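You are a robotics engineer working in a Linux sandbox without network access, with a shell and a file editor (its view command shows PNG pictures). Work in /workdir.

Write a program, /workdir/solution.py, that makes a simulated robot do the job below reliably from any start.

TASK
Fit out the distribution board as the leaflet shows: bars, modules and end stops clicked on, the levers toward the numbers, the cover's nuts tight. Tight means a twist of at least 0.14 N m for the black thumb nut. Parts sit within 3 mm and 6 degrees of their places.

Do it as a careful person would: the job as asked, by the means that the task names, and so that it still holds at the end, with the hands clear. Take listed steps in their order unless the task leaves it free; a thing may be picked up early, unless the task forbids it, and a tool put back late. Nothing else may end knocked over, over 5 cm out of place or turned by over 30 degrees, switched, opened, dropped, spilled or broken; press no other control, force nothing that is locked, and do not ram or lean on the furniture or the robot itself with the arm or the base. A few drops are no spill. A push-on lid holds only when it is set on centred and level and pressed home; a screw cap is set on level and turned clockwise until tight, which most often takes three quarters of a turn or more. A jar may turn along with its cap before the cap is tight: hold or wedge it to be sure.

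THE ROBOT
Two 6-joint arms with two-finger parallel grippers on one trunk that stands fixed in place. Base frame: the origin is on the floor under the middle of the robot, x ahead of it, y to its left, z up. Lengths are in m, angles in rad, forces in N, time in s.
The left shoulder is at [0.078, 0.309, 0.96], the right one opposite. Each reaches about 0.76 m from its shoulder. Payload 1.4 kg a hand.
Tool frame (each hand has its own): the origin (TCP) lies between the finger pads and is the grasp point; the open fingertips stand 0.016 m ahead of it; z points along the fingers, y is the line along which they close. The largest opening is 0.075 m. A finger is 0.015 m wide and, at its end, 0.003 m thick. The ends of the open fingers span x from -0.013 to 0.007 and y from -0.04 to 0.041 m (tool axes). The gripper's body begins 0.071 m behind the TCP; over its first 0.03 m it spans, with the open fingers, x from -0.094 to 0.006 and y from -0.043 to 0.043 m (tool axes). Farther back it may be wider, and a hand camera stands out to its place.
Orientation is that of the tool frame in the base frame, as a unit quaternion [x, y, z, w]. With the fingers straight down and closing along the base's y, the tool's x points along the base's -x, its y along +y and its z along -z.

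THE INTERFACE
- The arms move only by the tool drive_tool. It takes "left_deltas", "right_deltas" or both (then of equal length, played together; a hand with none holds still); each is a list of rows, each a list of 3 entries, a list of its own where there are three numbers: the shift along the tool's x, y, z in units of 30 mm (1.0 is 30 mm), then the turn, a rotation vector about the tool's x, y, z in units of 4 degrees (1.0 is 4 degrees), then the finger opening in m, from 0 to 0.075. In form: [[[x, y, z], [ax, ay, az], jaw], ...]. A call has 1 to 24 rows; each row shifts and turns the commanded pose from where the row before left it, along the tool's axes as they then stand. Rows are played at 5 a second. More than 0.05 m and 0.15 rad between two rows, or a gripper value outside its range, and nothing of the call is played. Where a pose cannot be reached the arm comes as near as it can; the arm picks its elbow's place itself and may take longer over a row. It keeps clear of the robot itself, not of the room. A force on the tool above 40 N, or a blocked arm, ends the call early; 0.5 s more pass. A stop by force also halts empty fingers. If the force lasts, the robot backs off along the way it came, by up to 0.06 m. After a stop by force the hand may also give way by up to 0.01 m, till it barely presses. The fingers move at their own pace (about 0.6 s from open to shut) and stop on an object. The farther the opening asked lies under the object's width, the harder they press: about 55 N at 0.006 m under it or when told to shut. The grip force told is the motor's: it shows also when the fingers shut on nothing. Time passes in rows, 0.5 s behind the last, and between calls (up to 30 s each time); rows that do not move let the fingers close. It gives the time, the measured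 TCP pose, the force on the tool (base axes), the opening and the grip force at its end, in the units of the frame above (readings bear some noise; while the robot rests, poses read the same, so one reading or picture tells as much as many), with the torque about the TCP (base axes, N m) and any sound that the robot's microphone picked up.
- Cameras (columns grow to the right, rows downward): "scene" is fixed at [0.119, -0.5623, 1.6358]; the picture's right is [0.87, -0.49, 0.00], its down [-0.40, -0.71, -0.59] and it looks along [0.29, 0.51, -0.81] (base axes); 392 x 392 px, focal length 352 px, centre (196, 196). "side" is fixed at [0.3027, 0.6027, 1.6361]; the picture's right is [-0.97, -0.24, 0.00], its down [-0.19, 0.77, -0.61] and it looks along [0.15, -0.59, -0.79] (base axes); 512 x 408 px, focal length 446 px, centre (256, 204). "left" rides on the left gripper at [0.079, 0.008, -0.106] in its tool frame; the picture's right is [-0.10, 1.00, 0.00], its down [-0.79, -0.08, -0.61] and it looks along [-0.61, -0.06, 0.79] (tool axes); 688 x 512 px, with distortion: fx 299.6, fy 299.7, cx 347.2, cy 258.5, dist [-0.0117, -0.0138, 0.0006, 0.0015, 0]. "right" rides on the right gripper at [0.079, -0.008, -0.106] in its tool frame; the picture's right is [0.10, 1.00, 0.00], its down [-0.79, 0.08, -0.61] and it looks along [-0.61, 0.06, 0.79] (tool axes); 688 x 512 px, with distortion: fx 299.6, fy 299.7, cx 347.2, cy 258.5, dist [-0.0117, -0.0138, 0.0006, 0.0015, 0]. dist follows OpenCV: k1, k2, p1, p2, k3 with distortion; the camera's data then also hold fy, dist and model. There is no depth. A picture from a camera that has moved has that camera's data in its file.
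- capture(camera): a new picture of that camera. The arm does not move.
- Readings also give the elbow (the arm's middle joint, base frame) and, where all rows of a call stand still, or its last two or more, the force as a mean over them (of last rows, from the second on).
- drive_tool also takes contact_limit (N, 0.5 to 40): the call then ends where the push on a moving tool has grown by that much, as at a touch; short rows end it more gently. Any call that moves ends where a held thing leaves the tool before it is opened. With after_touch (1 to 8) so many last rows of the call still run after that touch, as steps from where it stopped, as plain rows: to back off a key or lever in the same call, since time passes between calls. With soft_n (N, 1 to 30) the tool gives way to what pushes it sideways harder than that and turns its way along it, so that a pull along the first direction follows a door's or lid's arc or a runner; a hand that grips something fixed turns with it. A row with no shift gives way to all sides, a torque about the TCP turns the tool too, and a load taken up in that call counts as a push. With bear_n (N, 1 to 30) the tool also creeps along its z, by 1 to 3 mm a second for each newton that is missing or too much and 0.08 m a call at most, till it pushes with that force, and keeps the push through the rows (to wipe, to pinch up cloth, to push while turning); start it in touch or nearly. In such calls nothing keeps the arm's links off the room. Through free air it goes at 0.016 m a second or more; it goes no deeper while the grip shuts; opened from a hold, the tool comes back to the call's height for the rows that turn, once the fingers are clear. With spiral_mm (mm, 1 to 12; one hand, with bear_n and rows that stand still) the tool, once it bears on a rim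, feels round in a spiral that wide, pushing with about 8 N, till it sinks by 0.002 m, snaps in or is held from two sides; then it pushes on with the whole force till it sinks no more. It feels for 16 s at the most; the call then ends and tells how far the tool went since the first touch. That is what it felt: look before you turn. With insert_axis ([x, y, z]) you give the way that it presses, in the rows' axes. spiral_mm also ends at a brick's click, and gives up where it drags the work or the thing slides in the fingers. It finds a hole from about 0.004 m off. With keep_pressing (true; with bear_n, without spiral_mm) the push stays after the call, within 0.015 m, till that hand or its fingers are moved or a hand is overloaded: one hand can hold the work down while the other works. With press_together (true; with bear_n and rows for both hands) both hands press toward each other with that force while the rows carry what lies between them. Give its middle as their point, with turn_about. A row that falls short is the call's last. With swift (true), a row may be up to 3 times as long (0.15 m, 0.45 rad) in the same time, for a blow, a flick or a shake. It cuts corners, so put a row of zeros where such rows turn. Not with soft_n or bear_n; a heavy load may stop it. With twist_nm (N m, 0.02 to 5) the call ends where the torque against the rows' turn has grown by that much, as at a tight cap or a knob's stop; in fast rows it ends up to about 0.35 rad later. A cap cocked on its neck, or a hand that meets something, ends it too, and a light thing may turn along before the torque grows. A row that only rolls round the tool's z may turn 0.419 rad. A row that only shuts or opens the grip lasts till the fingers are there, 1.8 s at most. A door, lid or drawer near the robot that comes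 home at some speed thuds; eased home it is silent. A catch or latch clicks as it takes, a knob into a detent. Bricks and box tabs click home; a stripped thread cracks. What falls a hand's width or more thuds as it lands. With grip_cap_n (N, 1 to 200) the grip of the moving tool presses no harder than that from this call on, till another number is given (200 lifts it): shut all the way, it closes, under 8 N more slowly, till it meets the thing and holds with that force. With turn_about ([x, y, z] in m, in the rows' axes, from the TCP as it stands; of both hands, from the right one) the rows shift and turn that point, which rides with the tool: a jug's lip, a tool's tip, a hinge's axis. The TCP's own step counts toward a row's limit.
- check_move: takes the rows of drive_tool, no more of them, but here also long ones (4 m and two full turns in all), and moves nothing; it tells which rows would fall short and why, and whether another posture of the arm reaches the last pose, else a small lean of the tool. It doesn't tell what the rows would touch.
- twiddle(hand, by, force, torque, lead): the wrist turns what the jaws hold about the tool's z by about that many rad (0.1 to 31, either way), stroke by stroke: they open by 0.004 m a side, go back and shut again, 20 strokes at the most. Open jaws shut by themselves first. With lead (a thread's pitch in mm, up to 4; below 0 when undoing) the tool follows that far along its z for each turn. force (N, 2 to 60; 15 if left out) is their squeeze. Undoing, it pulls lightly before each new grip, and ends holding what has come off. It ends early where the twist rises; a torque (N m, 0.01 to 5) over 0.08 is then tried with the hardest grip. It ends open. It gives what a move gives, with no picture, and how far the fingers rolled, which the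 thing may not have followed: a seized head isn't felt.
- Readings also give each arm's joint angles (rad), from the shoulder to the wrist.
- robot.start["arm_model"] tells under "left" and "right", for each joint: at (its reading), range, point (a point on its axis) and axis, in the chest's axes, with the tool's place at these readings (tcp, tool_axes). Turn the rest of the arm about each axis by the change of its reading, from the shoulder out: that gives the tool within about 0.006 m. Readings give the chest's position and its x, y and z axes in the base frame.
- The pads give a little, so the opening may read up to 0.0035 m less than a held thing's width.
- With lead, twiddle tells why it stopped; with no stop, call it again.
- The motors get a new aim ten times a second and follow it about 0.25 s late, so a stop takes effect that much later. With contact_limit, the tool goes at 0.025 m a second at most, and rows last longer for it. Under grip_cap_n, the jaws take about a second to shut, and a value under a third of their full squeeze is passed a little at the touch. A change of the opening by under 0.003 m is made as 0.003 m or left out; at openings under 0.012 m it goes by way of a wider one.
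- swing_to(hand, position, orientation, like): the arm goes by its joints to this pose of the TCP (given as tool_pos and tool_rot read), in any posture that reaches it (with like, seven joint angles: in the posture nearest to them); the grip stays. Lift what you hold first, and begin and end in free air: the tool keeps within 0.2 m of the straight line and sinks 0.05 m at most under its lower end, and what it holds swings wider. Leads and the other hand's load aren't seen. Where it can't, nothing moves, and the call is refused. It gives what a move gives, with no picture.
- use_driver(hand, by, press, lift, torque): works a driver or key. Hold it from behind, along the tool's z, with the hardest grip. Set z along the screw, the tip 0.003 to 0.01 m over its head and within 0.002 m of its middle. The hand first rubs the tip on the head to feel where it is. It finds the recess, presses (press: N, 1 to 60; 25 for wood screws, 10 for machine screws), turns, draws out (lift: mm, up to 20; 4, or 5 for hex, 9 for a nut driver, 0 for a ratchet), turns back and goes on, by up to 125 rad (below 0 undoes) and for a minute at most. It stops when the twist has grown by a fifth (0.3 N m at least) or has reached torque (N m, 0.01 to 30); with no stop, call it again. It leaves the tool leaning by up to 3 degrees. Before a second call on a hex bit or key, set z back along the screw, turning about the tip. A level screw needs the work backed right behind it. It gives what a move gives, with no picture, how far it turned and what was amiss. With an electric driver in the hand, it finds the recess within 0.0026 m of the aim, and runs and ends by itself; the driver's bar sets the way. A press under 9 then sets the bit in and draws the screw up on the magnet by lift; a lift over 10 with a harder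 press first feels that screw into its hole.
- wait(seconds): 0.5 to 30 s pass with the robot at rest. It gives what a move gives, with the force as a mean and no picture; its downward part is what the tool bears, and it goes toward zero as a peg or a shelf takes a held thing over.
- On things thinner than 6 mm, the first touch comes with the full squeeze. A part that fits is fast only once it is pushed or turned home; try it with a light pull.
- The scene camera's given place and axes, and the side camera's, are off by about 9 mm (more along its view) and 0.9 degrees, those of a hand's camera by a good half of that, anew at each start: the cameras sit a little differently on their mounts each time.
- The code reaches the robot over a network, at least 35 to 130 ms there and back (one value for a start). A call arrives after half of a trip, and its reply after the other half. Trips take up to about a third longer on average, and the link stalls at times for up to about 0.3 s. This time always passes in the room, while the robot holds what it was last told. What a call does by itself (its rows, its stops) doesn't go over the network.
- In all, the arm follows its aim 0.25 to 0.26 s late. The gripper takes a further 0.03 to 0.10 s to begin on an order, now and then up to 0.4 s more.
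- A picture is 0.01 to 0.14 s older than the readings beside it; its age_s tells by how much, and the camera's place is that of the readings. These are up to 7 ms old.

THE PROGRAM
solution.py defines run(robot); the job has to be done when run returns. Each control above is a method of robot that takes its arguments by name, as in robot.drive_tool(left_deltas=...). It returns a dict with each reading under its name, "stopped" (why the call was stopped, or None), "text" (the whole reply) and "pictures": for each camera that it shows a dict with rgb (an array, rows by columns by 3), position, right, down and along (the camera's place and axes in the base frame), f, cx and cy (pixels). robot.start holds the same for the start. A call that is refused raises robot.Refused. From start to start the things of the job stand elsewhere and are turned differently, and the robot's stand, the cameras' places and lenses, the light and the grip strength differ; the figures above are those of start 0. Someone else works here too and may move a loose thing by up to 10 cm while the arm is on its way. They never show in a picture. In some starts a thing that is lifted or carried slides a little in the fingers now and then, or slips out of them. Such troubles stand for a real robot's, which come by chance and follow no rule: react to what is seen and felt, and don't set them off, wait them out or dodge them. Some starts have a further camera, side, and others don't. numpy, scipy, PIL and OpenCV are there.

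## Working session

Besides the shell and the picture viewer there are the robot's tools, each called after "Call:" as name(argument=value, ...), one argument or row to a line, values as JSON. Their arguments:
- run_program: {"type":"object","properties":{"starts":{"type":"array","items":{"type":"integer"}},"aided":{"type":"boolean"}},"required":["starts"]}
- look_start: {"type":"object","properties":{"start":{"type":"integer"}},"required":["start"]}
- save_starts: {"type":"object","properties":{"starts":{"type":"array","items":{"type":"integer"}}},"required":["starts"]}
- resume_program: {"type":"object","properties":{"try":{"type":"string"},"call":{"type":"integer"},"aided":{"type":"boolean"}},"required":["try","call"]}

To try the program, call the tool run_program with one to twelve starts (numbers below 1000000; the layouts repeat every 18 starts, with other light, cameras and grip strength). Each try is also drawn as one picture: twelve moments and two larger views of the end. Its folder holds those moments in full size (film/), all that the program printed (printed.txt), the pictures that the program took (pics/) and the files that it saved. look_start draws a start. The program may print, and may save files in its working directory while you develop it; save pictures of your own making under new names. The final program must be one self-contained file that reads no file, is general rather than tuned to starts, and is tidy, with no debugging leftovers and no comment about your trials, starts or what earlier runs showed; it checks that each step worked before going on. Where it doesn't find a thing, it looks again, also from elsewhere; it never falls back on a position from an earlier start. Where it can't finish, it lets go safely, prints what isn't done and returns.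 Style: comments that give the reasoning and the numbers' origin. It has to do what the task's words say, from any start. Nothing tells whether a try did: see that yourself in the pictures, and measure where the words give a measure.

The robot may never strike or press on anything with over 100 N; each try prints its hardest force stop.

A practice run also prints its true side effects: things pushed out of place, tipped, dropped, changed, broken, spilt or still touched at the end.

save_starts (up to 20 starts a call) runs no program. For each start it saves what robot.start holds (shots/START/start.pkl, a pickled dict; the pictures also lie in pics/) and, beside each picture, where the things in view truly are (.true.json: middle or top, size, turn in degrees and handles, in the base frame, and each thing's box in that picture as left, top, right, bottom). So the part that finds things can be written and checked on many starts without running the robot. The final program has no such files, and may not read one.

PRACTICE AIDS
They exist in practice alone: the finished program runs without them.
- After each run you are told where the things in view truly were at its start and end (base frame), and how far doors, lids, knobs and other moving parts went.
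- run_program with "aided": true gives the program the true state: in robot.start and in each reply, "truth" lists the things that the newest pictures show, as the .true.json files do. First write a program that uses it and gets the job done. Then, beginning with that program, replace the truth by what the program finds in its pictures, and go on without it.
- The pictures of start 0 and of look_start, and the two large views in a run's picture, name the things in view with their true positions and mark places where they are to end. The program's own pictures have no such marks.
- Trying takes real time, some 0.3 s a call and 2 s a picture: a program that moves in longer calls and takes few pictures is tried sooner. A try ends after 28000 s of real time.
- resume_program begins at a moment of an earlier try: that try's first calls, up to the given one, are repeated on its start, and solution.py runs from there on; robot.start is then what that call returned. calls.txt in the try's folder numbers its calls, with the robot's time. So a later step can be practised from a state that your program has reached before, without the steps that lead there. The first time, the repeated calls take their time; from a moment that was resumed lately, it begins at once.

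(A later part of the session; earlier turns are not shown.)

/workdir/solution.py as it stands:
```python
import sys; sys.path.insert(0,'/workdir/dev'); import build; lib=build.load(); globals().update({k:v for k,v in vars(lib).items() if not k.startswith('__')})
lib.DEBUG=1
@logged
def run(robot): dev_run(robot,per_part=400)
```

View /workdir/tmp/a.png

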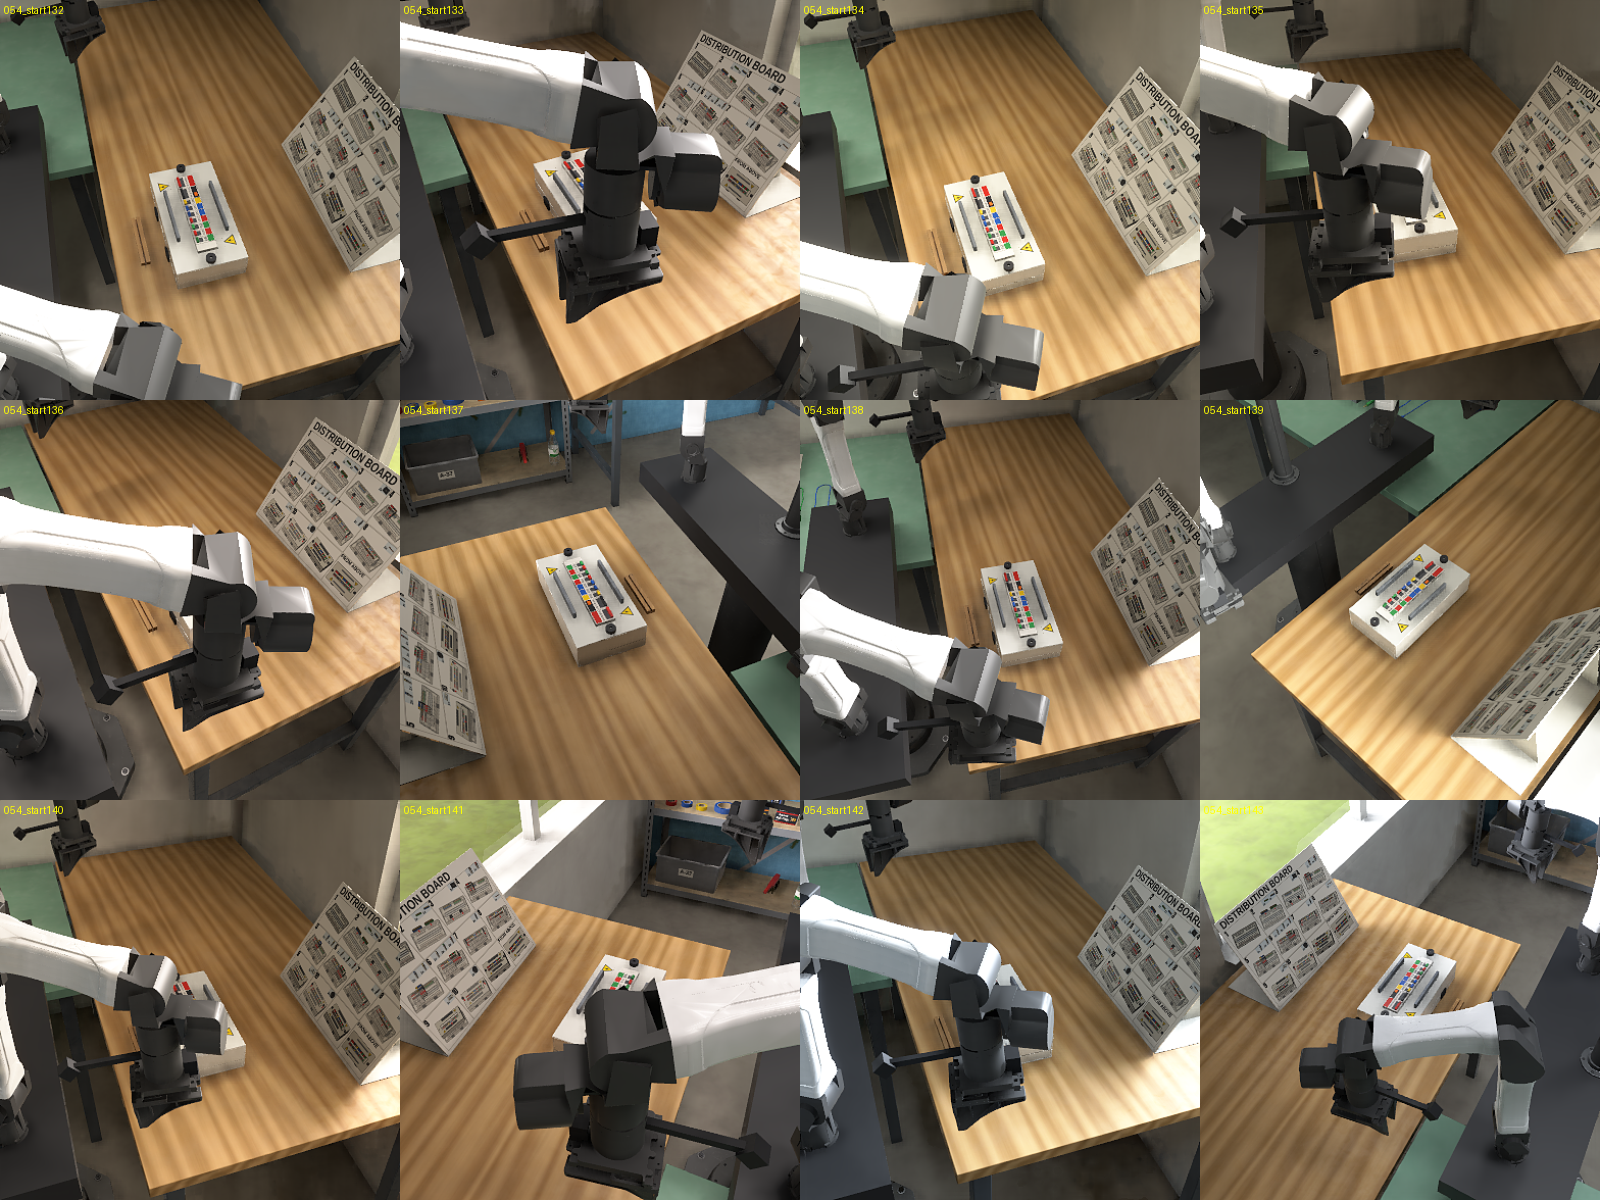

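```bash
cd /workdir && sed -n 1,400p final/solution.py
```

```text
"""Fit out a distribution board with two soft arms, going by the hands' cameras alone.

The hands look over the table from several sides. Models of the base and of the parts are fitted to the edges in these
pictures, which tells where things lie and, since the base stands still, by how much the arms' readings are off.
Then each part in the leaflet's order is brought to its seat by a planned chain of picks, set-downs and hand-overs.
Every step is checked by the jaws' opening, a click or a picture. When one fails, or a thing has been moved or has
slipped, the program looks again and plans anew.

Lengths are in m and angles in rad unless a comment says otherwise.
"""
import contextlib
import itertools
import math
import re
from collections import namedtuple

import cv2
import numpy as np
from scipy.spatial import ConvexHull
from scipy.spatial.distance import cdist
from scipy.spatial.transform import Rotation

cv2.setNumThreads(1)
MM = 1e-3
DEG = math.pi / 180
X, Y, Z = np.eye(3)


# ---------------------------------------------------------------------------
# Poses (4 x 4 matrices). A twist is [shift, rotation vector] about a pivot.
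# ---------------------------------------------------------------------------
def rx(a):
    c, s = math.cos(a), math.sin(a)
    return np.array([[1.0, 0, 0], [0, c, -s], [0, s, c]])


def ry(a):
    c, s = math.cos(a), math.sin(a)
    return np.array([[c, 0, s], [0, 1.0, 0], [-s, 0, c]])


def rz(a):
    c, s = math.cos(a), math.sin(a)
    return np.array([[c, -s, 0], [s, c, 0], [0, 0, 1.0]])


def skew(v):
    return np.array([[0, -v[2], v[1]], [v[2], 0, -v[0]], [-v[1], v[0], 0.0]])


def cross(a, b):
    return np.array([a[1] * b[2] - a[2] * b[1], a[2] * b[0] - a[0] * b[2], a[0] * b[1] - a[1] * b[0]])


def norm(v):
    return math.sqrt(float(np.dot(v, v)))


def unit(v):
    return np.asarray(v, float) / max(norm(v), 1e-12)


def rot(v):
    a = norm(v)
    if a < 1e-12:
        return np.eye(3)
    k = skew(np.asarray(v) / a)
    return np.eye(3) + math.sin(a) * k + (1 - math.cos(a)) * k @ k


def rotvec(R):
    v = 0.5 * np.array([R[2, 1] - R[1, 2], R[0, 2] - R[2, 0], R[1, 0] - R[0, 1]])
    s, c = norm(v), 0.5 * (np.trace(R) - 1)
    if c < -0.9:
        return Rotation.from_matrix(R).as_rotvec()
    return v * (math.atan2(s, c) / s) if s > 1e-12 else v


def pose(p=(0, 0, 0), R=None):
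    T = np.eye(4)
    T[:3, 3] = p
    if R is not None:
        T[:3, :3] = R
    return T


def inv(T):
    return pose(-T[:3, :3].T @ T[:3, 3], T[:3, :3].T)


def apply(T, P):
    return np.asarray(P) @ T[:3, :3].T + T[:3, 3]


def shifted(T, d):
    return pose(T[:3, 3] + d, T[:3, :3])


def twisted(T, twist, pivot=None):
    pivot = T[:3, 3] if pivot is None else pivot
    Q = rot(twist[3:])
    return pose(pivot + Q @ (T[:3, 3] - pivot) + twist[:3], Q @ T[:3, :3])


def twist_between(A, B):
    """The twist about A's origin that takes A to B."""
    return np.concatenate([B[:3, 3] - A[:3, 3], rotvec(B[:3, :3] @ A[:3, :3].T)])


def blend(A, B, s):
    return twisted(A, s * twist_between(A, B))


def frame(y, z):
    """The rotation with the given y and z axes."""
    return np.column_stack([cross(y, z), y, z])


def heading(T):
    return math.atan2(T[1, 0], T[0, 0])


# ---------------------------------------------------------------------------
# Shapes. Every thing is a set of convex solids, which serve for predicting
# its edges in a picture and for keeping clear of it.
# ---------------------------------------------------------------------------
# Rough colours in even light. Only the direction of the step from one colour
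# to the next is used, so a colour cast does not matter.
COLOURS = {
    "wood": (165, 122, 72), "plastic": (200, 197, 189), "paper": (222, 220, 214), "rail": (150, 153, 158),
    "slot": (70, 70, 72), "black": (36, 36, 36), "grey": (108, 110, 112), "rib": (88, 92, 100),
    "red": (180, 38, 32), "yellow": (215, 170, 42), "blue": (48, 86, 170), "green": (50, 148, 68),
    "orange": (215, 95, 30), "copper": (185, 88, 38), "brass": (175, 140, 50), "steel": (170, 170, 170),
    "charcoal": (66, 66, 68), "hole": (20, 18, 16), "tab": (135, 138, 145), "stand": (150, 108, 66),
    "finger": (52, 52, 52), "unknown": (128, 128, 128),
}
PAINT = {name: i for i, name in enumerate(COLOURS)}
PALETTE = np.array(list(COLOURS.values()), float)


class Solid:
    """The convex hull of some points (given in mm, kept in m)."""

    def __init__(self, points, paint, print_only=False, smooth=False):
        self.corners = np.array(points, float) * MM
        self.paint, self.print_only, self.smooth = PAINT[paint], print_only, smooth
        planes = ConvexHull(self.corners / MM).equations
        self.planes = planes[np.unique(np.round(planes, 4) + 0.0, axis=0, return_index=True)[1]] * [1, 1, 1, MM]

    def edges(self):
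        on = np.abs(self.corners @ self.planes[:, :3].T + self.planes[:, 3]) < 1e-7
        shared = on.T.astype(int) @ on
        for i, j in zip(*np.nonzero(np.triu(shared, 1) == 2)):
            a, b = self.corners[on[:, i] & on[:, j]]
            # A print has no thickness to speak of: its outline is that of its top.
            if not self.print_only or min(a[2], b[2]) > self.corners[:, 2].max() - 1e-7:
                yield a, b


def box(xs, ys, zs, paint, print_only=False):
    return Solid([(x, y, z) for x in xs for y in ys for z in zs], paint, print_only)


def decal(xs, ys, z, paint, layer=1):
    return box(xs, ys, (z - 0.01, z + 0.02 * layer), paint, True)


def rod(x, y, radius, zs, paint, sides=12, print_only=False):
    ring = [(x + radius * math.cos(a), y + radius * math.sin(a)) for a in np.arange(sides) * 2 * math.pi / sides]
    return Solid([(u, v, z) for u, v in ring for z in zs], paint, print_only, True)


class Shape:
    def __init__(self, solids, spacing=3.0):
        self.planes = np.vstack([s.planes for s in solids]).astype(np.float32)
        self.first = np.cumsum([0] + [len(s.planes) for s in solids])[:-1]
        self.paints = np.array([s.paint for s in solids])
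        corners = np.vstack([s.corners for s in solids])
        self.low, self.high = corners.min(0), corners.max(0)
        self.middle, self.radius = (self.low + self.high) / 2, norm(self.high - self.low) / 2
        self.corners = np.vstack([s.corners for s in solids if not s.print_only])
        points, tangents = [], []
        for s in solids:
            for a, b in s.edges():
                length = norm(b - a) / MM
                if length < (1.0 if s.smooth else 1.9):
                    continue
                # Long edges get their samples farther apart: they would outvote the short ones.
                n = max(1, round(length / (spacing * max(1.0, math.sqrt(length / 40)))))
                for f in (np.arange(n) + 0.5) / n:
                    points.append(a + f * (b - a))
                    tangents.append(unit(b - a))
        points = np.array(points)
        outside = self.depth(points) > -0.2 * MM
        self.points, self.tangents = points[outside], np.array(tangents)[outside]

    def depth(self, P):
        """Signed distance of points to the shape (negative inside; a little short near edges)."""
        d = np.asarray(P, np.float32) @ self.planes[:, :3].T + self.planes[:, 3]
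        return np.maximum.reduceat(d, self.first, axis=1).min(1)

    def cast(self, origin, rays):
        """Distance, paint and normal where the rays first meet the shape."""
        slope = rays.astype(np.float32) @ self.planes[:, :3].T
        slope[slope == 0] = 1e-9
        t = -(self.planes[:, :3] @ origin.astype(np.float32) + self.planes[:, 3]) / slope
        entering = np.where(slope < 0, t, np.float32(-np.inf))
        near = np.maximum.reduceat(entering, self.first, axis=1)
        far = np.minimum.reduceat(np.where(slope < 0, np.float32(np.inf), t), self.first, axis=1)
        near[(near > far) | (near < 0)] = np.inf
        k = near.argmin(1)
        dist = near[np.arange(len(k)), k]
        face = (entering == dist[:, None]).argmax(1)
        return dist, self.paints[k], self.planes[face, :3]


class Body:
    """A shape at a pose."""

    def __init__(self, shape, T):
        self.shape, self.T = shape, T

    def middle(self):
        return apply(self.T, self.shape.middle)


def cast(bodies, origin, rays, table):
    """What unit rays from one point meet first: distance, paint, normal and the body's index (-1: the table)."""
    normal = np.tile(table[:3, 2], (len(rays), 1))
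    dist = ((table[:3, 3] - origin) @ table[:3, 2]) / np.minimum(rays @ table[:3, 2], -1e-3)
    paint, owner = np.full(len(rays), PAINT["wood"]), np.full(len(rays), -1)
    for k, body in enumerate(bodies):
        R, shape = body.T[:3, :3], body.shape
        o, d = (origin - body.T[:3, 3]) @ R, rays @ R
        d[d == 0] = 1e-9
        a, b = (shape.low - 1e-4 - o) / d, (shape.high + 1e-4 - o) / d
        enter, leave = np.minimum(a, b).max(1), np.maximum(a, b).min(1)
        chosen = np.nonzero((enter <= leave) & (leave > 0) & (enter < dist))[0]
        for i in range(0, len(chosen), 1500):
            sel = chosen[i:i + 1500]
            t, p, n = shape.cast(o, d[sel])
            hit = t < dist[sel] + 1e-4 * (owner[sel] < 0)
            sel = sel[hit]
            dist[sel], paint[sel], normal[sel], owner[sel] = t[hit], p[hit], n[hit] @ R.T, k
    return dist, paint, normal, owner


def clearance(bodies, obstacles, enough=0.03):
    """The least gap between two sets of bodies, negative where they overlap; larger gaps than `enough` read as that."""
    least = enough
    for a in bodies:
        for b in obstacles:
            if norm(a.middle() - b.middle()) - a.shape.radius - b.shape.radius < least:
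                relative = inv(b.T) @ a.T
                # Two convex solids that overlap have an edge of one inside the other.
                for points, shape in ((apply(relative, a.shape.points), b.shape), (apply(inv(relative), b.shape.points), a.shape)):
                    margin = max(least, 0.0)
                    points = points[((points > shape.low - margin) & (points < shape.high + margin)).all(1)]
                    if len(points):
                        least = min(least, float(shape.depth(points).min()))
    return least


# ---------------------------------------------------------------------------
# The parts (mm, measured in close pictures). Each is given as it sits in the
# board: x away from the robot, y along the rail, origin under its middle.
# ---------------------------------------------------------------------------
FLOOR, RAIL_TOP, WALL_TOP, POST_TOP = 4.0, 11.5, 26.0, 67.0
FOOT = 6.5  # height at which modules and end stops stand when on the rail
STUD_Y = 133.0
THREAD, PITCH = 6.0, 1.0  # a nut drops onto the thread so far above the cover, and goes down so much with a turn
SEAT_BORDERS = (122, 108, 72, 36, 18, 0, -18, -36, -54, -72, -90, -108, -122)
BANDS = ("red", "black", "yellow", "blue", "blue", "red", "green", "red", "green")


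def make_base():
    walls = (FLOOR, WALL_TOP)
    solids = [box((-80, 80), (-146, 146), (0, FLOOR), "plastic"), box((76, 80), (-146, 146), walls, "plastic"),
              box((-80, -76), (-47.5, 47.5), walls, "plastic"), box((-17.5, 17.5), (-122, 122), (FLOOR, RAIL_TOP), "rail")]
    for s in (1, -1):
        solids += [box((-76, 76), (s * 142, s * 146), walls, "plastic"),
                   box((-80, -76), (s * 72.5, s * 146), walls, "plastic"),
                   box((s * 27, s * 33), (-119, 119), (FLOOR, FOOT), "plastic"),
                   box((53, 69), (s * 15, s * 109), (FLOOR, 13), "plastic"),
                   rod(0, s * STUD_Y, 5.7, (FLOOR, POST_TOP), "plastic"), rod(0, s * STUD_Y, 2.9, (POST_TOP, 79.5), "steel"),
                   rod(61, s * 24, 2.4, (13, 19), "plastic", 8), rod(61, s * 100, 2.4, (13, 19), "plastic", 8)]
    solids += [decal((-52, -44), ys, FLOOR, band) for *ys, band in zip(SEAT_BORDERS[1:], SEAT_BORDERS[2:], BANDS)]
    solids += [decal((-3, 3), (a - 3, b + 3), RAIL_TOP, "slot") for a, b in zip(SEAT_BORDERS, SEAT_BORDERS[1:])]
    return Shape(solids)


def make_module(width, band):
    h = width / 2 - 0.2
    solids = [box((-42.5, 42.5), (-h, h), (5, 46), "plastic"), box((-22.5, 22.5), (-h, h), (46, 70), "plastic"),
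              box((-42.5, -18), (-h, h), (0, 5), "plastic"), box((18, 42.5), (-h, h), (0, 5), "plastic")]
    if band:
        solids += [box((-18.7, -12.8), (3 - h, h - 3), (70, 76), band), decal((8, 21.3), (1 - h, h - 1), 70, band),
                   decal((-13, -3), (3 - h, h - 3), 70, "slot")]
        solids += [decal((s * 34.6, s * 38.4), (y - 4.4, y + 4.4), 46, "black")
                   for s in (1, -1) for y in ((0,) if width < 20 else (-9, 9))]
    if band == "black":  # the leakage breaker's test button
        solids.append(box((10.5, 18.5), (-12, -1), (70, 71.5), "orange"))
    return Shape(solids, 2.5)


def make_bar(colour):
    return Shape([box((-6.05, 6.05), (-44.9, 44.9), (0, 13.8), colour), box((-3.9, 3.9), (-39.9, 39.9), (13.8, 21.7), "brass")], 2.5)


def make_busbar():
    solids = [box((-3, 3), (-62, 62), (7.4, 12.4), "copper")]
    solids += [box((-1, 1), (y - 3, y + 3), (0, 7.4), "copper") for y in range(-54, 55, 18)]
    solids += [box((-3, 3), (y - 8.8, y + 8.8), (12.4, 20.4), "tab") for y in (-40, 0, 40)]
    return Shape(solids, 2.0)


def make_cover():
    top = (40, 43)
    solids = []
    for s in (1, -1):
        solids += [box((s * 23.5, s * 80), (-146, 146), top, "plastic"),
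                   box((-23.5, 23.5), (s * 108.5, s * 146), top, "plastic"),
                   box((s * 77, s * 80), (-146, 146), (0, top[0]), "plastic"),
                   box((-77, 77), (s * 143, s * 146), (0, top[0]), "plastic"),
                   box((s * 53.2, s * 59.4), (-70, 70), (top[1], 61), "rib"),
                   rod(0, s * STUD_Y, 3.3, (top[1] - 0.01, top[1] + 0.02), "slot", 10, True)]
        for layer, (paint, half, near, far) in enumerate((("black", 14.5, 39.5, 65.5), ("yellow", 11.5, 42.5, 64))):
            corners = ((far, 95 - half), (far, 95 + half), (near, 95))
            solids.append(Solid([(s * x, -s * y, top[1] + dz) for x, y in corners for dz in (-0.01, 0.02 + 0.02 * layer)],
                                paint, True))
    return Shape(solids)


BASE, COVER, BUSBAR = make_base(), make_cover(), make_busbar()
STOP = Shape([box((-24, 24), (-5, 5), (5, 40), "grey"), box((-24, -18), (-5, 5), (0, 5), "grey"),
              box((18, 24), (-5, 5), (0, 5), "grey")], 2.0)
ENTRY = Shape([box((-6.85, -2.6), (-15.6, 15.6), (0, 21.1), "black"), box((2.6, 6.85), (-15.6, 15.6), (0, 21.1), "black"),
               box((-2.6, 2.6), (-12, 12), (0, 21.1), "black")], 2.0)
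NUT = Shape([rod(0, 0, 11, (4, 13.8), "charcoal", 20), rod(0, 0, 6, (0, 4), "charcoal"),
             rod(0, 0, 3.2, (13.79, 13.82), "hole", 10, True)], 2.0)
REST = Shape([box((s * 1.7, s * 11), (-65, 65), (0, 12), "stand") for s in (1, -1)])
PLATFORM = Shape([box((0, 185), (-600, 600), (700, 865), "unknown")], 8)  # under the arms, in the base frame, with a margin


# A finger in slices: z, its back and front in x, and its thickness (tool frame, from its outline in the hand's camera).
FINGER_SLICES = ((16.5, -5, 6, 2.5), (7, -14.2, 7, 3.6), (-3, -21.4, 6.5, 5.6), (-15, -28, 7.2, 7.8),
                 (-29, -36.7, 7, 14.2), (-45, -50, 7, 21))


def make_finger(s, paint, pad=0.0):
    rings = [[(x, s * y, z + pad) for x in (back - pad, front + pad) for y in (0.45 - pad, 0.45 + thick + pad)]
             for z, back, front, thick in FINGER_SLICES]
    root = [(x, s * y, z) for x, z in ((9, -72), (9, -43), (-95, -46), (-95, -72)) for y in (-0.5, 26)]
    return Shape([Solid(a + b, paint) for a, b in zip(rings, rings[1:])] + [Solid(root, "unknown")], 2.5)


def make_palm(side):
    """The gripper's body, the wrist and the camera, whose own front is left out so as not to block its view."""
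    lens = pose((79, 8 * side, -106), ry(-37.5 * DEG))
    camera = apply(lens, [(x, y, z) for x in (-22, 22) for y in (-23, 23) for z in (-14, -30)])
    return Shape([box((-95, 10), (-47, 47), (-101, -50), "unknown"), rod(-44, 0, 35, (-205, -101), "unknown", 8),
                  Solid(camera, "unknown"), box((-15, 62), (-20, 20), (-140, -122), "unknown")], 7.0)


PAD = 10 * MM * Z  # the middle of the pads at the fingertips
FINGERTIP = 16 * MM * Z
FINGERS = [make_finger(s, "finger") for s in (1, -1)]
FINGER_MASKS = [make_finger(s, "unknown", 0.8) for s in (1, -1)]
PALMS = {side: make_palm(side) for side in (1, -1)}


def fingers_at(shapes, T, jaw):
    return [Body(shape, T @ pose((0, s * jaw / 2, 0))) for s, shape in zip((1, -1), shapes)]


def hand_at(side, T, jaw):
    return fingers_at(FINGERS, T, jaw) + [Body(PALMS[side], T)]


# ---------------------------------------------------------------------------
# Fitting shapes to the edges of a picture
# ---------------------------------------------------------------------------
# Steps of log colour are split into brightness and two hues. Shadows and wood
# grain change mostly the brightness, so the hues count for more.
TO_FEATURES = np.array([[1 / 3, 1 / 3, 1 / 3], [1.6, -1.6, 0], [0.8, 0.8, -1.6]])
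DARK = 14.0  # grey levels added before taking logarithms, about the grain of a dark patch


class View:
    """A picture with the camera's lens and its believed pose."""

    def __init__(self, picture, T):
        self.rgb = np.asarray(picture["rgb"])
        self.smooth = cv2.GaussianBlur(self.rgb.astype(np.float32), (0, 0), 0.7)
        self.f = np.array([picture["f"], picture.get("fy", picture["f"])], float)
        # The given centre counts from the picture's corner, pixel indices from the first pixel's middle.
        self.centre = np.array([picture["cx"], picture["cy"]], float) - 0.5
        self.k = np.array(picture.get("dist", np.zeros(5)), float)
        self.size = np.array(self.rgb.shape[1::-1])
        self.T = T
```

```bash
cd /workdir && sed -n 400,800p final/solution.py
```

```text
        self.T = T
        self.hand = []  # bodies that ride with the camera
        self.chances = None

    def distort(self, xy):
        x, y, k = xy[..., 0], xy[..., 1], self.k
        r2 = np.minimum(x * x + y * y, 4.0)
        s = 1 + r2 * (k[0] + r2 * (k[1] + r2 * k[4]))
        return np.stack([x * s + 2 * k[2] * x * y + k[3] * (r2 + 2 * x * x),
                         y * s + k[2] * (r2 + 2 * y * y) + 2 * k[3] * x * y], -1)

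    def project(self, P):
        Q = (P - self.T[:3, 3]) @ self.T[:3, :3]
        return self.distort(Q[..., :2] / np.maximum(Q[..., 2:], 1e-3)) * self.f + self.centre

    def rays(self, uv):
        goal = (np.asarray(uv, float) - self.centre) / self.f
        xy = goal.copy()
        for _ in range(5):
            xy += goal - self.distort(xy)
        d = np.concatenate([xy, np.ones(xy.shape[:-1] + (1,))], -1) @ self.T[:3, :3].T
        return d / np.linalg.norm(d, axis=-1, keepdims=True)

    def inside(self, uv, border=3):
        return ((uv >= border) & (uv <= self.size - 1 - border)).all(-1)

    def sample(self, uv, image=None):
        uv = np.asarray(uv, np.float32)
        return cv2.remap(self.smooth if image is None else image, uv[..., 0], uv[..., 1], cv2.INTER_LINEAR,
                         borderMode=cv2.BORDER_REPLICATE)


class Edges:
    """The samples of some bodies' edges that should show in a view, with the colour step expected at each."""

    def __init__(self, view, bodies, others, table, limit=450):
        P = np.vstack([apply(b.T, b.shape.points) for b in bodies])
        tangent = np.vstack([b.shape.tangents @ b.T[:3, :3].T for b in bodies])
        eye = view.T[:3, 3]
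        ray = P - eye
        reach = np.linalg.norm(ray, axis=1)
        ray /= reach[:, None]
        side = np.cross(ray, tangent)
        sine = np.linalg.norm(side, axis=1)
        keep = np.nonzero(view.inside(view.project(P), 5) & (sine > 0.25) & (ray @ view.T[:3, 2] > 0.3))[0]
        if len(keep) > 4 * limit:
            keep = keep[np.random.default_rng(0).permutation(len(keep))[:4 * limit]]
        P, tangent, ray, reach, side = P[keep], tangent[keep], ray[keep], reach[keep], side[keep] / sine[keep, None]
        n = len(P)
        # Look half a pixel to either side of each sample.
        both = np.vstack([ray - side * 0.5 / view.f[0], ray + side * 0.5 / view.f[0]])
        dist, paint, normal, owner = cast(list(bodies) + list(others) + view.hand, eye, both, table)
        dist, paint, owner = dist.reshape(2, n), paint.reshape(2, n), owner.reshape(2, n)
        normal = normal.reshape(2, n, 3)
        slack = 1.0 * MM + 0.006 * reach
        mine = (owner >= 0) & (owner < len(bodies)) & (np.abs(dist - reach) < slack)
        visible = mine.any(0) & (dist.min(0) > reach - slack) & (paint != PAINT["unknown"]).all(0)
        # Light comes mostly from above, so tops are brighter than sides.
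        shade = 0.68 + 0.32 * (normal @ table[:3, 2])
        look = np.log(PALETTE[paint] * shade[..., None] + DARK) @ TO_FEATURES.T
        step = look[1] - look[0]
        same = paint[0] == paint[1]
        corner = (np.einsum("ij,ij->i", normal[0], normal[1]) < 0.6) | (np.abs(dist[0] - dist[1]) > 3 * slack)
        size = np.linalg.norm(step, axis=1)
        # Where only the lighting tells two faces apart, or one is shiny, either may be the brighter.
        shiny = np.isin(paint, [PAINT["rail"], PAINT["steel"]]).any(0) & (paint != PAINT["slot"]).all(0)
        # The same goes for an outline against the room beyond the table.
        room = ((owner < 0) & (dist > reach + 0.35)).any(0)
        self.unsigned = (size < 0.2) | shiny & (np.linalg.norm(step[:, 1:], axis=1) < 0.3) | room
        step[self.unsigned] = (0.15, 0, 0)
        chosen = np.nonzero(visible & (~same | corner & (paint[0] != PAINT["finger"])))[0]
        if len(chosen) > limit:
            chosen = chosen[np.random.default_rng(0).permutation(len(chosen))[:limit]]
        self.unsigned, self.step = self.unsigned[chosen], step[chosen]
        self.P, self.side, self.tangent = P[chosen], side[chosen], tangent[chosen]
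        self.size = np.linalg.norm(self.step, axis=1)
        self.weight = np.where((same[chosen] | self.unsigned) & ~room[chosen], 0.4, 1.0)

    def __len__(self):
        return len(self.P)

    def in_picture(self, view, P):
        """Pixels of the samples, the edges' normals there and pixels per metre across them."""
        uv = view.project(P)
        along = view.project(P + 1e-4 * self.tangent) - uv
        along /= np.linalg.norm(along, axis=1, keepdims=True) + 1e-12
        normal = np.stack([-along[:, 1], along[:, 0]], 1)
        gain = np.einsum("ij,ij->i", view.project(P + 1e-4 * self.side) - uv, normal) / 1e-4
        return uv, normal * np.sign(gain)[:, None], np.abs(gain)

    def strength(self, change):
        """How well measured steps of log colour (samples along the first axis) agree with the expected ones, -1 to 1."""
        shape = (len(self),) + (1,) * (change.ndim - 2)
        direction = (self.step / self.size[:, None]) @ TO_FEATURES
        s = np.einsum("i...k,ik->i...", change, direction.astype(np.float32))
        s = np.where(self.unsigned.reshape(shape), np.abs(s), s)
        return s / (np.abs(s) + (0.06 + 0.22 * self.size).reshape(shape))

    def measure(self, view, P, span):
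        """Look across each edge for the step: offsets in pixels, their strengths, and the pixels per metre."""
        uv, normal, gain = self.in_picture(view, P)
        offsets = np.arange(-math.ceil(span) - 2, math.ceil(span) + 2.01, 0.5)
        line = uv[:, None] + offsets[:, None] * normal[:, None]
        along = normal[:, None, ::-1] * (1.1, -1.1)
        colour = (view.sample(line) + view.sample(line + along) + view.sample(line - along)) / 3
        logs = np.log(colour + DARK)
        score = self.strength(logs[:, 6:] - logs[:, :-6])
        offsets = offsets[3:-3]
        peak = (score[:, 1:-1] >= score[:, :-2]) & (score[:, 1:-1] > score[:, 2:])
        k = np.where(peak, score[:, 1:-1] * np.exp(-0.5 * (offsets[1:-1] / (0.8 * span)) ** 2), -1).argmax(1) + 1
        rows = np.arange(len(k))
        found = np.where(peak[rows, k - 1] & view.inside(uv), np.maximum(score[rows, k], 0), 0)
        # Logarithms would pull a blurred edge toward its dark side: place it by the plain colours.
        jump = colour[rows, k + 6] - colour[rows, k]
        slope = np.einsum("ijk,ik->ij", colour[:, 2:] - colour[:, :-2], jump)
        window = k[:, None] + np.arange(0, 5)
        window = np.clip(window + (slope[rows[:, None], window].argmax(1) - 2)[:, None], 0, slope.shape[1] - 1)
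        mass = slope[rows[:, None], window]
        mass = np.maximum(mass - 0.9 * np.maximum(mass.min(1, keepdims=True), 0), 0) + 1e-9
        place = (mass * window).sum(1) / mass.sum(1)
        return offsets[0] + 0.5 * (place - 2), found, gain


class Fit:
    """A rigid correction of some bodies: the move, its covariance about the pivot, and how well the edges agree."""

    def __init__(self, twist, pivot, covariance, score, count):
        self.twist, self.move = twist, twisted(np.eye(4), twist, pivot)
        self.covariance, self.score, self.count = covariance, score, count


def coarse_search(view, edges, pivot, prior):
    """Try moves drawn from the prior, narrowing on the best; gives the twist whose edges agree best."""
    pick = np.random.default_rng(1).permutation(len(edges))[:140]
    few = object.__new__(Edges)
    few.__dict__ = {name: value[pick] for name, value in edges.__dict__.items()}
    uv, normal, _ = few.in_picture(view, few.P)
    arm = few.P - pivot
    moves = [np.tile(e, (len(arm), 1)) for e in np.eye(3)] + [np.cross(e, arm) for e in np.eye(3)]
    flow = np.stack([(view.project(few.P + 1e-4 * m) - uv) / 1e-4 for m in moves], -1)
    # Modes of the prior, scaled so that a unit of each moves the picture by one pixel.
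    root = np.linalg.cholesky(prior + 1e-14 * np.eye(6))
    _, pixels, modes = np.linalg.svd(flow.reshape(-1, 6) @ root / math.sqrt(len(arm)), full_matrices=False)
    basis = root @ modes.T / pixels
    if pixels[0] < 1.5:
        return np.zeros(6)
    rng = np.random.default_rng(2)
    best = np.zeros((1, 6))
    for width, blur, count in ((1e9, 2.0, 900), (5.0, 1.5, 500), (2.5, 1.0, 300)):
        if width > 1e8 and pixels[0] < 5:
            continue
        tries = best[rng.integers(len(best), size=count)]
        tries[len(best):] += rng.normal(size=(count - len(best), 6)) * np.minimum(1.2 * pixels, width)
        tries[:len(best)] = best
        at = uv[:, None] + np.einsum("ijk,nk->inj", flow @ basis, tries)
        low, high = np.clip([at.min((0, 1)) - 8, at.max((0, 1)) + 8], 0, view.size - 2).astype(int)
        logs = np.log(cv2.GaussianBlur(view.smooth[low[1]:high[1] + 2, low[0]:high[0] + 2], (0, 0), blur) + DARK)
        reach = (1.3 * blur + 0.5) * normal[:, None]
        change = view.sample(at - low + reach, logs) - view.sample(at - low - reach, logs)
        score = (few.strength(change) * view.inside(at, 1)).T @ few.weight / few.weight.sum()
        score -= 0.01 * ((tries / pixels) ** 2).sum(1)
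        best = tries[np.argsort(-score)[:8]]
    return basis @ best[0]


def fit(view, bodies, others, table, pivot, prior, carry=False, search=None):
    """Move the bodies as one so that their edges match the picture.

    `prior` is the covariance of the twist about the pivot; the search is as wide as that, or as `search`. With
    `carry`, the doubt lies in the camera's pose, so the other bodies and the table move along.
    """
    twist = np.zeros(6)
    information = np.linalg.inv(prior + 1e-14 * np.eye(6))
    covariance, score, edges = prior, 0.0, []
    for stage, spans in enumerate(((), (5, 3.5), (2.5, 2, 2))):
        move = twisted(np.eye(4), twist, pivot)
        around = [Body(b.shape, move @ b.T) for b in others] if carry else others
        edges = Edges(view, [Body(b.shape, move @ b.T) for b in bodies], around, move @ table if carry else table)
        if len(edges) < 8:
            return Fit(np.zeros(6), pivot, prior, 0.0, len(edges))
        if stage == 0:
            twist = coarse_search(view, edges, pivot, prior if search is None else search)
        home = apply(inv(move), edges.P)
        for span in spans:
            P = apply(twisted(np.eye(4), twist, pivot), home)
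            offset, found, gain = edges.measure(view, P, span)
            J = np.hstack([edges.side, np.cross(P - pivot - twist[:3], edges.side)]) * gain[:, None]
            step = np.zeros(6)
            for _ in range(4):
                # Errors of 0.6 px, shared by neighbouring samples, so that many count as at most 60.
                w = edges.weight * found ** 2 / (1 + ((offset - J @ step) / (0.3 * span)) ** 2) ** 2
                w *= 2.5 / 0.6 ** 2 * min(1.0, 60 / max(w.sum() * 2.5, 1))
                covariance = np.linalg.inv(J.T @ (J * w[:, None]) + information)
                step = covariance @ (J.T @ (w * offset) - information @ twist)
            twist = twist + step
            agree = np.minimum(found / 0.5, 1) * np.exp(-0.5 * ((offset - J @ step) / 0.9) ** 2)
            score = float(agree @ edges.weight / edges.weight.sum())
    return Fit(twist, pivot, covariance, score, len(edges))


def spread(shift, turn):
    """The covariance of a twist, from its standard deviations in mm and degrees."""
    return np.diag(np.concatenate([np.broadcast_to(shift, 3) * MM, np.broadcast_to(turn, 3) * DEG]) ** 2)


def moved_covariance(S, about, pivot):
    """The covariance S of a twist about one point, as that of a twist about the pivot."""
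    A = np.eye(6)
    A[:3, 3:] = -skew(pivot - about)
    return A @ S @ A.T


# ---------------------------------------------------------------------------
# Colours
# ---------------------------------------------------------------------------
# Each family: its paints, and the mean and spread of log(red/green), log(green/blue) and log brightness,
# once the picture is balanced on the wood.
FAMILIES = {
    "wood": (("wood", "stand"), (0.28, 0.45, 4.75), (0.06, 0.09, 0.35)),
    "white": (("plastic", "paper", "rail", "steel"), (0.06, 0.09, 5.2), (0.07, 0.1, 0.4)),
    "grey": (("grey", "tab", "rib", "slot"), (0.0, -0.01, 4.6), (0.06, 0.08, 0.3)),
    "black": (("black", "charcoal", "hole", "finger"), (0.05, 0.05, 3.75), (0.12, 0.14, 0.38)),
    "red": (("red", "orange"), (1.0, 0.12, 4.5), (0.3, 0.15, 0.4)),
    "yellow": (("yellow",), (0.2, 1.0, 4.7), (0.1, 0.25, 0.5)),
    "brass": (("brass",), (0.1, 0.6, 5.2), (0.1, 0.25, 0.5)),
    "blue": (("blue",), (-0.42, -0.5, 4.6), (0.18, 0.2, 0.5)),
    "green": (("green",), (-0.7, 0.5, 4.5), (0.28, 0.2, 0.5)),
    "copper": (("copper",), (0.64, 0.7, 4.35), (0.14, 0.2, 0.45)),
}
FAMILY = np.array([next((k for k, f in enumerate(FAMILIES.values()) if paint in f[0]), -1) for paint in COLOURS])
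WOOD, WHITE, GREY, BLACK, RED, YELLOW, BRASS, BLUE, GREEN, COPPER = range(10)


def colour_chances(view):
    """For each family, a picture of how well (0 to 255) each pixel suits it."""
    if view.chances is None:
        logs = np.log(view.smooth + 6)
        look = np.dstack([logs[..., 0] - logs[..., 1], logs[..., 1] - logs[..., 2], logs.mean(2)])
        _, wood, width = FAMILIES["wood"]
        few = np.ascontiguousarray(look[::4, ::4])
        wooden = (np.abs(few - wood) < (0.18, 0.22, 1.2)).all(2)
        if wooden.sum() > 300:
            usual = np.median(few[wooden], 0)
            # The light falls unevenly: the wood round about tells how bright it is at each place.
            share = cv2.GaussianBlur(wooden.astype(np.float32), (0, 0), 7)
            light = cv2.GaussianBlur((few[..., 2] - usual[2]) * wooden, (0, 0), 7) / (share + 0.03)
            look += (wood - usual).astype(np.float32)
            look[..., 2] -= 0.8 * cv2.resize(light, tuple(view.size.tolist()))
        chances = np.array([(1 + (((look - np.float32(mean)) / np.float32(width)) ** 2).sum(2) / 12) ** -7.5
                            * np.float32(2e-3 / np.prod(width)) for _, mean, width in FAMILIES.values()])
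        chances[BRASS] *= 0.1
        chances /= chances.sum(0) + 1e-4
        # Brass mirrors its surroundings, and blur washes the colour out of narrow strips.
        chances[BRASS] += chances[YELLOW] + 0.65 * chances[[WOOD, WHITE, GREY, COPPER]].sum(0)
        for family in (BLUE, GREEN):
            chances[family] = cv2.dilate(chances[family], np.ones((3, 3), np.uint8))
        # White, grey and black differ only in brightness, which shade and sheen confuse.
        white, grey, black = chances[[WHITE, GREY, BLACK]]
        chances[[WHITE, GREY, BLACK]] = white + 0.7 * grey, grey + 0.5 * white + 0.3 * black, black + 0.6 * grey + 0.12 * white
        view.chances = (255 * chances).astype(np.uint8)
    return view.chances


def colour_match(view, body, others):
    """How well the colours in the body's outline agree with its paints (0 to 1), and how much of it shows (0 to 1)."""
    uv = view.project(apply(body.T, body.shape.corners))
    low, high = np.clip([uv.min(0), uv.max(0)], -200, view.size + 200)
    step = max(1.0, math.sqrt(max(np.prod(high - low), 1) / 1200))
    uv = np.mgrid[low[0]:high[0]:step, low[1]:high[1]:step].reshape(2, -1).T
    if len(uv) == 0 or (body.middle() - view.T[:3, 3]) @ view.T[:3, 2] < 0.02:
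        return 0.0, 0.0
    rays = view.rays(uv)
    alone = cast([body], view.T[:3, 3], rays, TABLE)[3] == 0
    uv, rays = uv[alone & view.inside(uv)], rays[alone & view.inside(uv)]
    _, paint, normal, owner = cast([body] + list(others) + view.hand, view.T[:3, 3], rays, TABLE)
    uv, family = np.round(uv[owner == 0]).astype(int), FAMILY[paint[owner == 0]]
    if len(uv) == 0:
        return 0.0, 0.0
    # A small patch of colour tells as much as a larger white face: weigh each family by the root of its area.
    weight = 1 / np.sqrt(np.bincount(family)[family])
    chances = colour_chances(view)[:, uv[:, 1], uv[:, 0]]
    # Against the light, a white or grey side may look black.
    shaded = (normal[owner == 0, 2] < 0.7) * np.select([family == WHITE, family == GREY], [0.5, 0.8])
    suits = np.maximum(chances[family, np.arange(len(uv))], shaded * chances[BLACK])
    return float(suits @ weight / weight.sum() / 255), len(uv) / alone.sum()


# ---------------------------------------------------------------------------
# The arm's geometry, as robot.start["arm_model"] gives it. The functions work
# on stacks of poses too. `side` is 1 for the left arm and -1 for the right.
# ---------------------------------------------------------------------------
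UPPER_ARM, FOREARM, FOREARM_BEND = 0.264, math.hypot(0.245, 0.06), math.atan2(0.06, 0.245)
SHOULDER_OFFSET, WRIST_DROP = 0.02, 0.074
WRIST = np.array([-0.044, 0, -0.1663])  # where the last two axes cross, in the tool frame
DOWN = np.diag([-1.0, 1, -1])  # the tool pointing straight down
LOWEST = np.array([-2.583, -1.536, 0.035, -1.536, 0.035, -2.059])
HIGHEST = np.array([3.019, 2.059, 3.054, 1.536, 3.107, 2.059])
TABLE_Z = 0.74
TABLE = pose((0, 0, TABLE_Z))


def shoulder(side):
    return np.array([0.06, 0.3 * side, 0.96])


def turns(axis, angles):
    """A stack of rotations about the x (0), y (1) or z (2) axis."""
    c, s = np.cos(angles), np.sin(angles)
    R = np.zeros(np.shape(angles) + (3, 3))
    i, j = (axis + 1) % 3, (axis + 2) % 3
    R[..., axis, axis], R[..., i, i], R[..., j, j], R[..., j, i], R[..., i, j] = 1, c, c, s, -s
    return R


def poses(p, R):
    T = np.zeros(np.broadcast_shapes(np.shape(p)[:-1], np.shape(R)[:-2]) + (4, 4))
    T[..., :3, :3], T[..., :3, 3], T[..., 3, 3] = R, p, 1
    return T


def chain(side, q):
    """The tool's pose, and a point on each joint's axis with that axis."""
    q = np.asarray(q, float)
    R1 = turns(2, -side * q[..., 0])
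    R2 = R1 @ turns(1, q[..., 1])
    R3 = R2 @ turns(1, q[..., 2] - math.pi / 2)
    R4 = R3 @ turns(1, q[..., 3] - math.pi / 2)
    R5 = R4 @ turns(0, side * (q[..., 4] - math.pi / 2))
    R6 = R5 @ turns(2, side * q[..., 5]) @ DOWN
    p2 = shoulder(side) + SHOULDER_OFFSET * R1[..., 0]
    p3 = p2 + UPPER_ARM * R2[..., 2]
    p4 = p3 + R3 @ np.array([0.245, 0, 0.06])
    p5 = p4 - WRIST_DROP * R4[..., 2]
    points = np.stack([p2 - SHOULDER_OFFSET * R1[..., 0], p2, p3, p4, p5, p5], -2)
    axes = np.stack([-side * R1[..., 2], R1[..., 1], R1[..., 1], R1[..., 1], side * R4[..., 0], side * R5[..., 2]], -2)
    return poses(p5 - R6 @ WRIST, R6), points, axes


def forward(side, q):
    return chain(side, q)[0]


def jacobian(side, q):
    """Twist of the tool, about the TCP, per radian of each joint."""
    T, points, axes = chain(side, q)
    return np.vstack([np.cross(axes, T[:3, 3] - points).T, axes.T])


def inverse(side, T, zeros=0.0):
    """Joint readings for the poses, and the room left: radians to the nearest limit or to a straight elbow."""
    R = T[..., :3, :3]
    w = T[..., :3, 3] + R @ WRIST - shoulder(side)
    swing = np.arctan2(w[..., 1], w[..., 0])
    M = turns(2, -swing) @ R @ DOWN
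    pitch = np.arctan2(M[..., 0, 2], M[..., 2, 2])
    out = np.hypot(w[..., 0], w[..., 1]) - SHOULDER_OFFSET + WRIST_DROP * np.sin(pitch)
    up = w[..., 2] + WRIST_DROP * np.cos(pitch)
    cosine = (out ** 2 + up ** 2 - UPPER_ARM ** 2 - FOREARM ** 2) / (2 * UPPER_ARM * FOREARM)
    bend = np.arccos(np.clip(cosine, -1, 1))
    q2 = np.arctan2(out, up) - np.arctan2(FOREARM * np.sin(bend), UPPER_ARM + FOREARM * np.cos(bend))
    q3 = bend + FOREARM_BEND
    q = np.stack([-side * swing, q2, q3, pitch + math.pi - q2 - q3,
                  math.pi / 2 + side * np.arcsin(np.clip(-M[..., 1, 2], -1, 1)),
                  side * np.arctan2(M[..., 1, 0], M[..., 1, 1])], -1) - zeros
    straight = np.maximum(cosine, np.cos(np.maximum(q[..., 2] - FOREARM_BEND, 0)))
    room = np.minimum(np.minimum(q - LOWEST, HIGHEST - q).min(-1), 3 * (1 - straight))
    return q, room


LINKS = [Shape([rod(0, 0, 35, (-25, length / MM + 25), "unknown", 8)], 8.0) for length in (WRIST_DROP, FOREARM)]


def links_at(side, T):
    """The wrist's link and the forearm, which come low when the tool lies nearly level."""
    _, points, axes = chain(side, inverse(side, T)[0])
    return [Body(shape, pose(points[k], frame(axes[1], unit(points[k - 1] - points[k])))) for shape, k in zip(LINKS, (4, 3))]


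# ---------------------------------------------------------------------------
# Where the hands truly are. The motors' readings are off by degrees, so a
# Kalman filter learns each arm's errors, and the board's place, from pictures.
# ---------------------------------------------------------------------------
class Calibration:
    # For each arm: joint zeros (6), sag of three joints under the hand's weight (3), the twist of the shoulder (6)
    # and of the tool (6), and a remainder (6) that holds only near the posture in which it was seen.
    ARM_SPREAD = np.concatenate([[0.035] * 6, [0.04, 0.06, 0.08], [4 * MM] * 3, [0.012] * 3, [1.5 * MM] * 3, [0.01] * 3,
                                 [0.7 * MM] * 3, [0.003] * 3])
    PART = {1: slice(3, 30), -1: slice(30, 57)}
    REMAINDER_REACH = 0.5  # rad of joint travel over which the remainder fades

    def __init__(self):
        # The state begins with the board's x, y and heading: somewhere in front of the robot, facing it.
        self.x = np.concatenate([[0.5], np.zeros(56)])
        self.P = np.diag(np.concatenate([[0.08, 0.15, 0.2], self.ARM_SPREAD, self.ARM_SPREAD]) ** 2)
        self.first_x, self.first_P = self.x.copy(), self.P.copy()
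        self.seen_at = {1: np.zeros(6), -1: np.zeros(6)}

    def board(self):
        return pose((self.x[0], self.x[1], TABLE_Z), rz(self.x[2]))

    def zeros(self, side):
```

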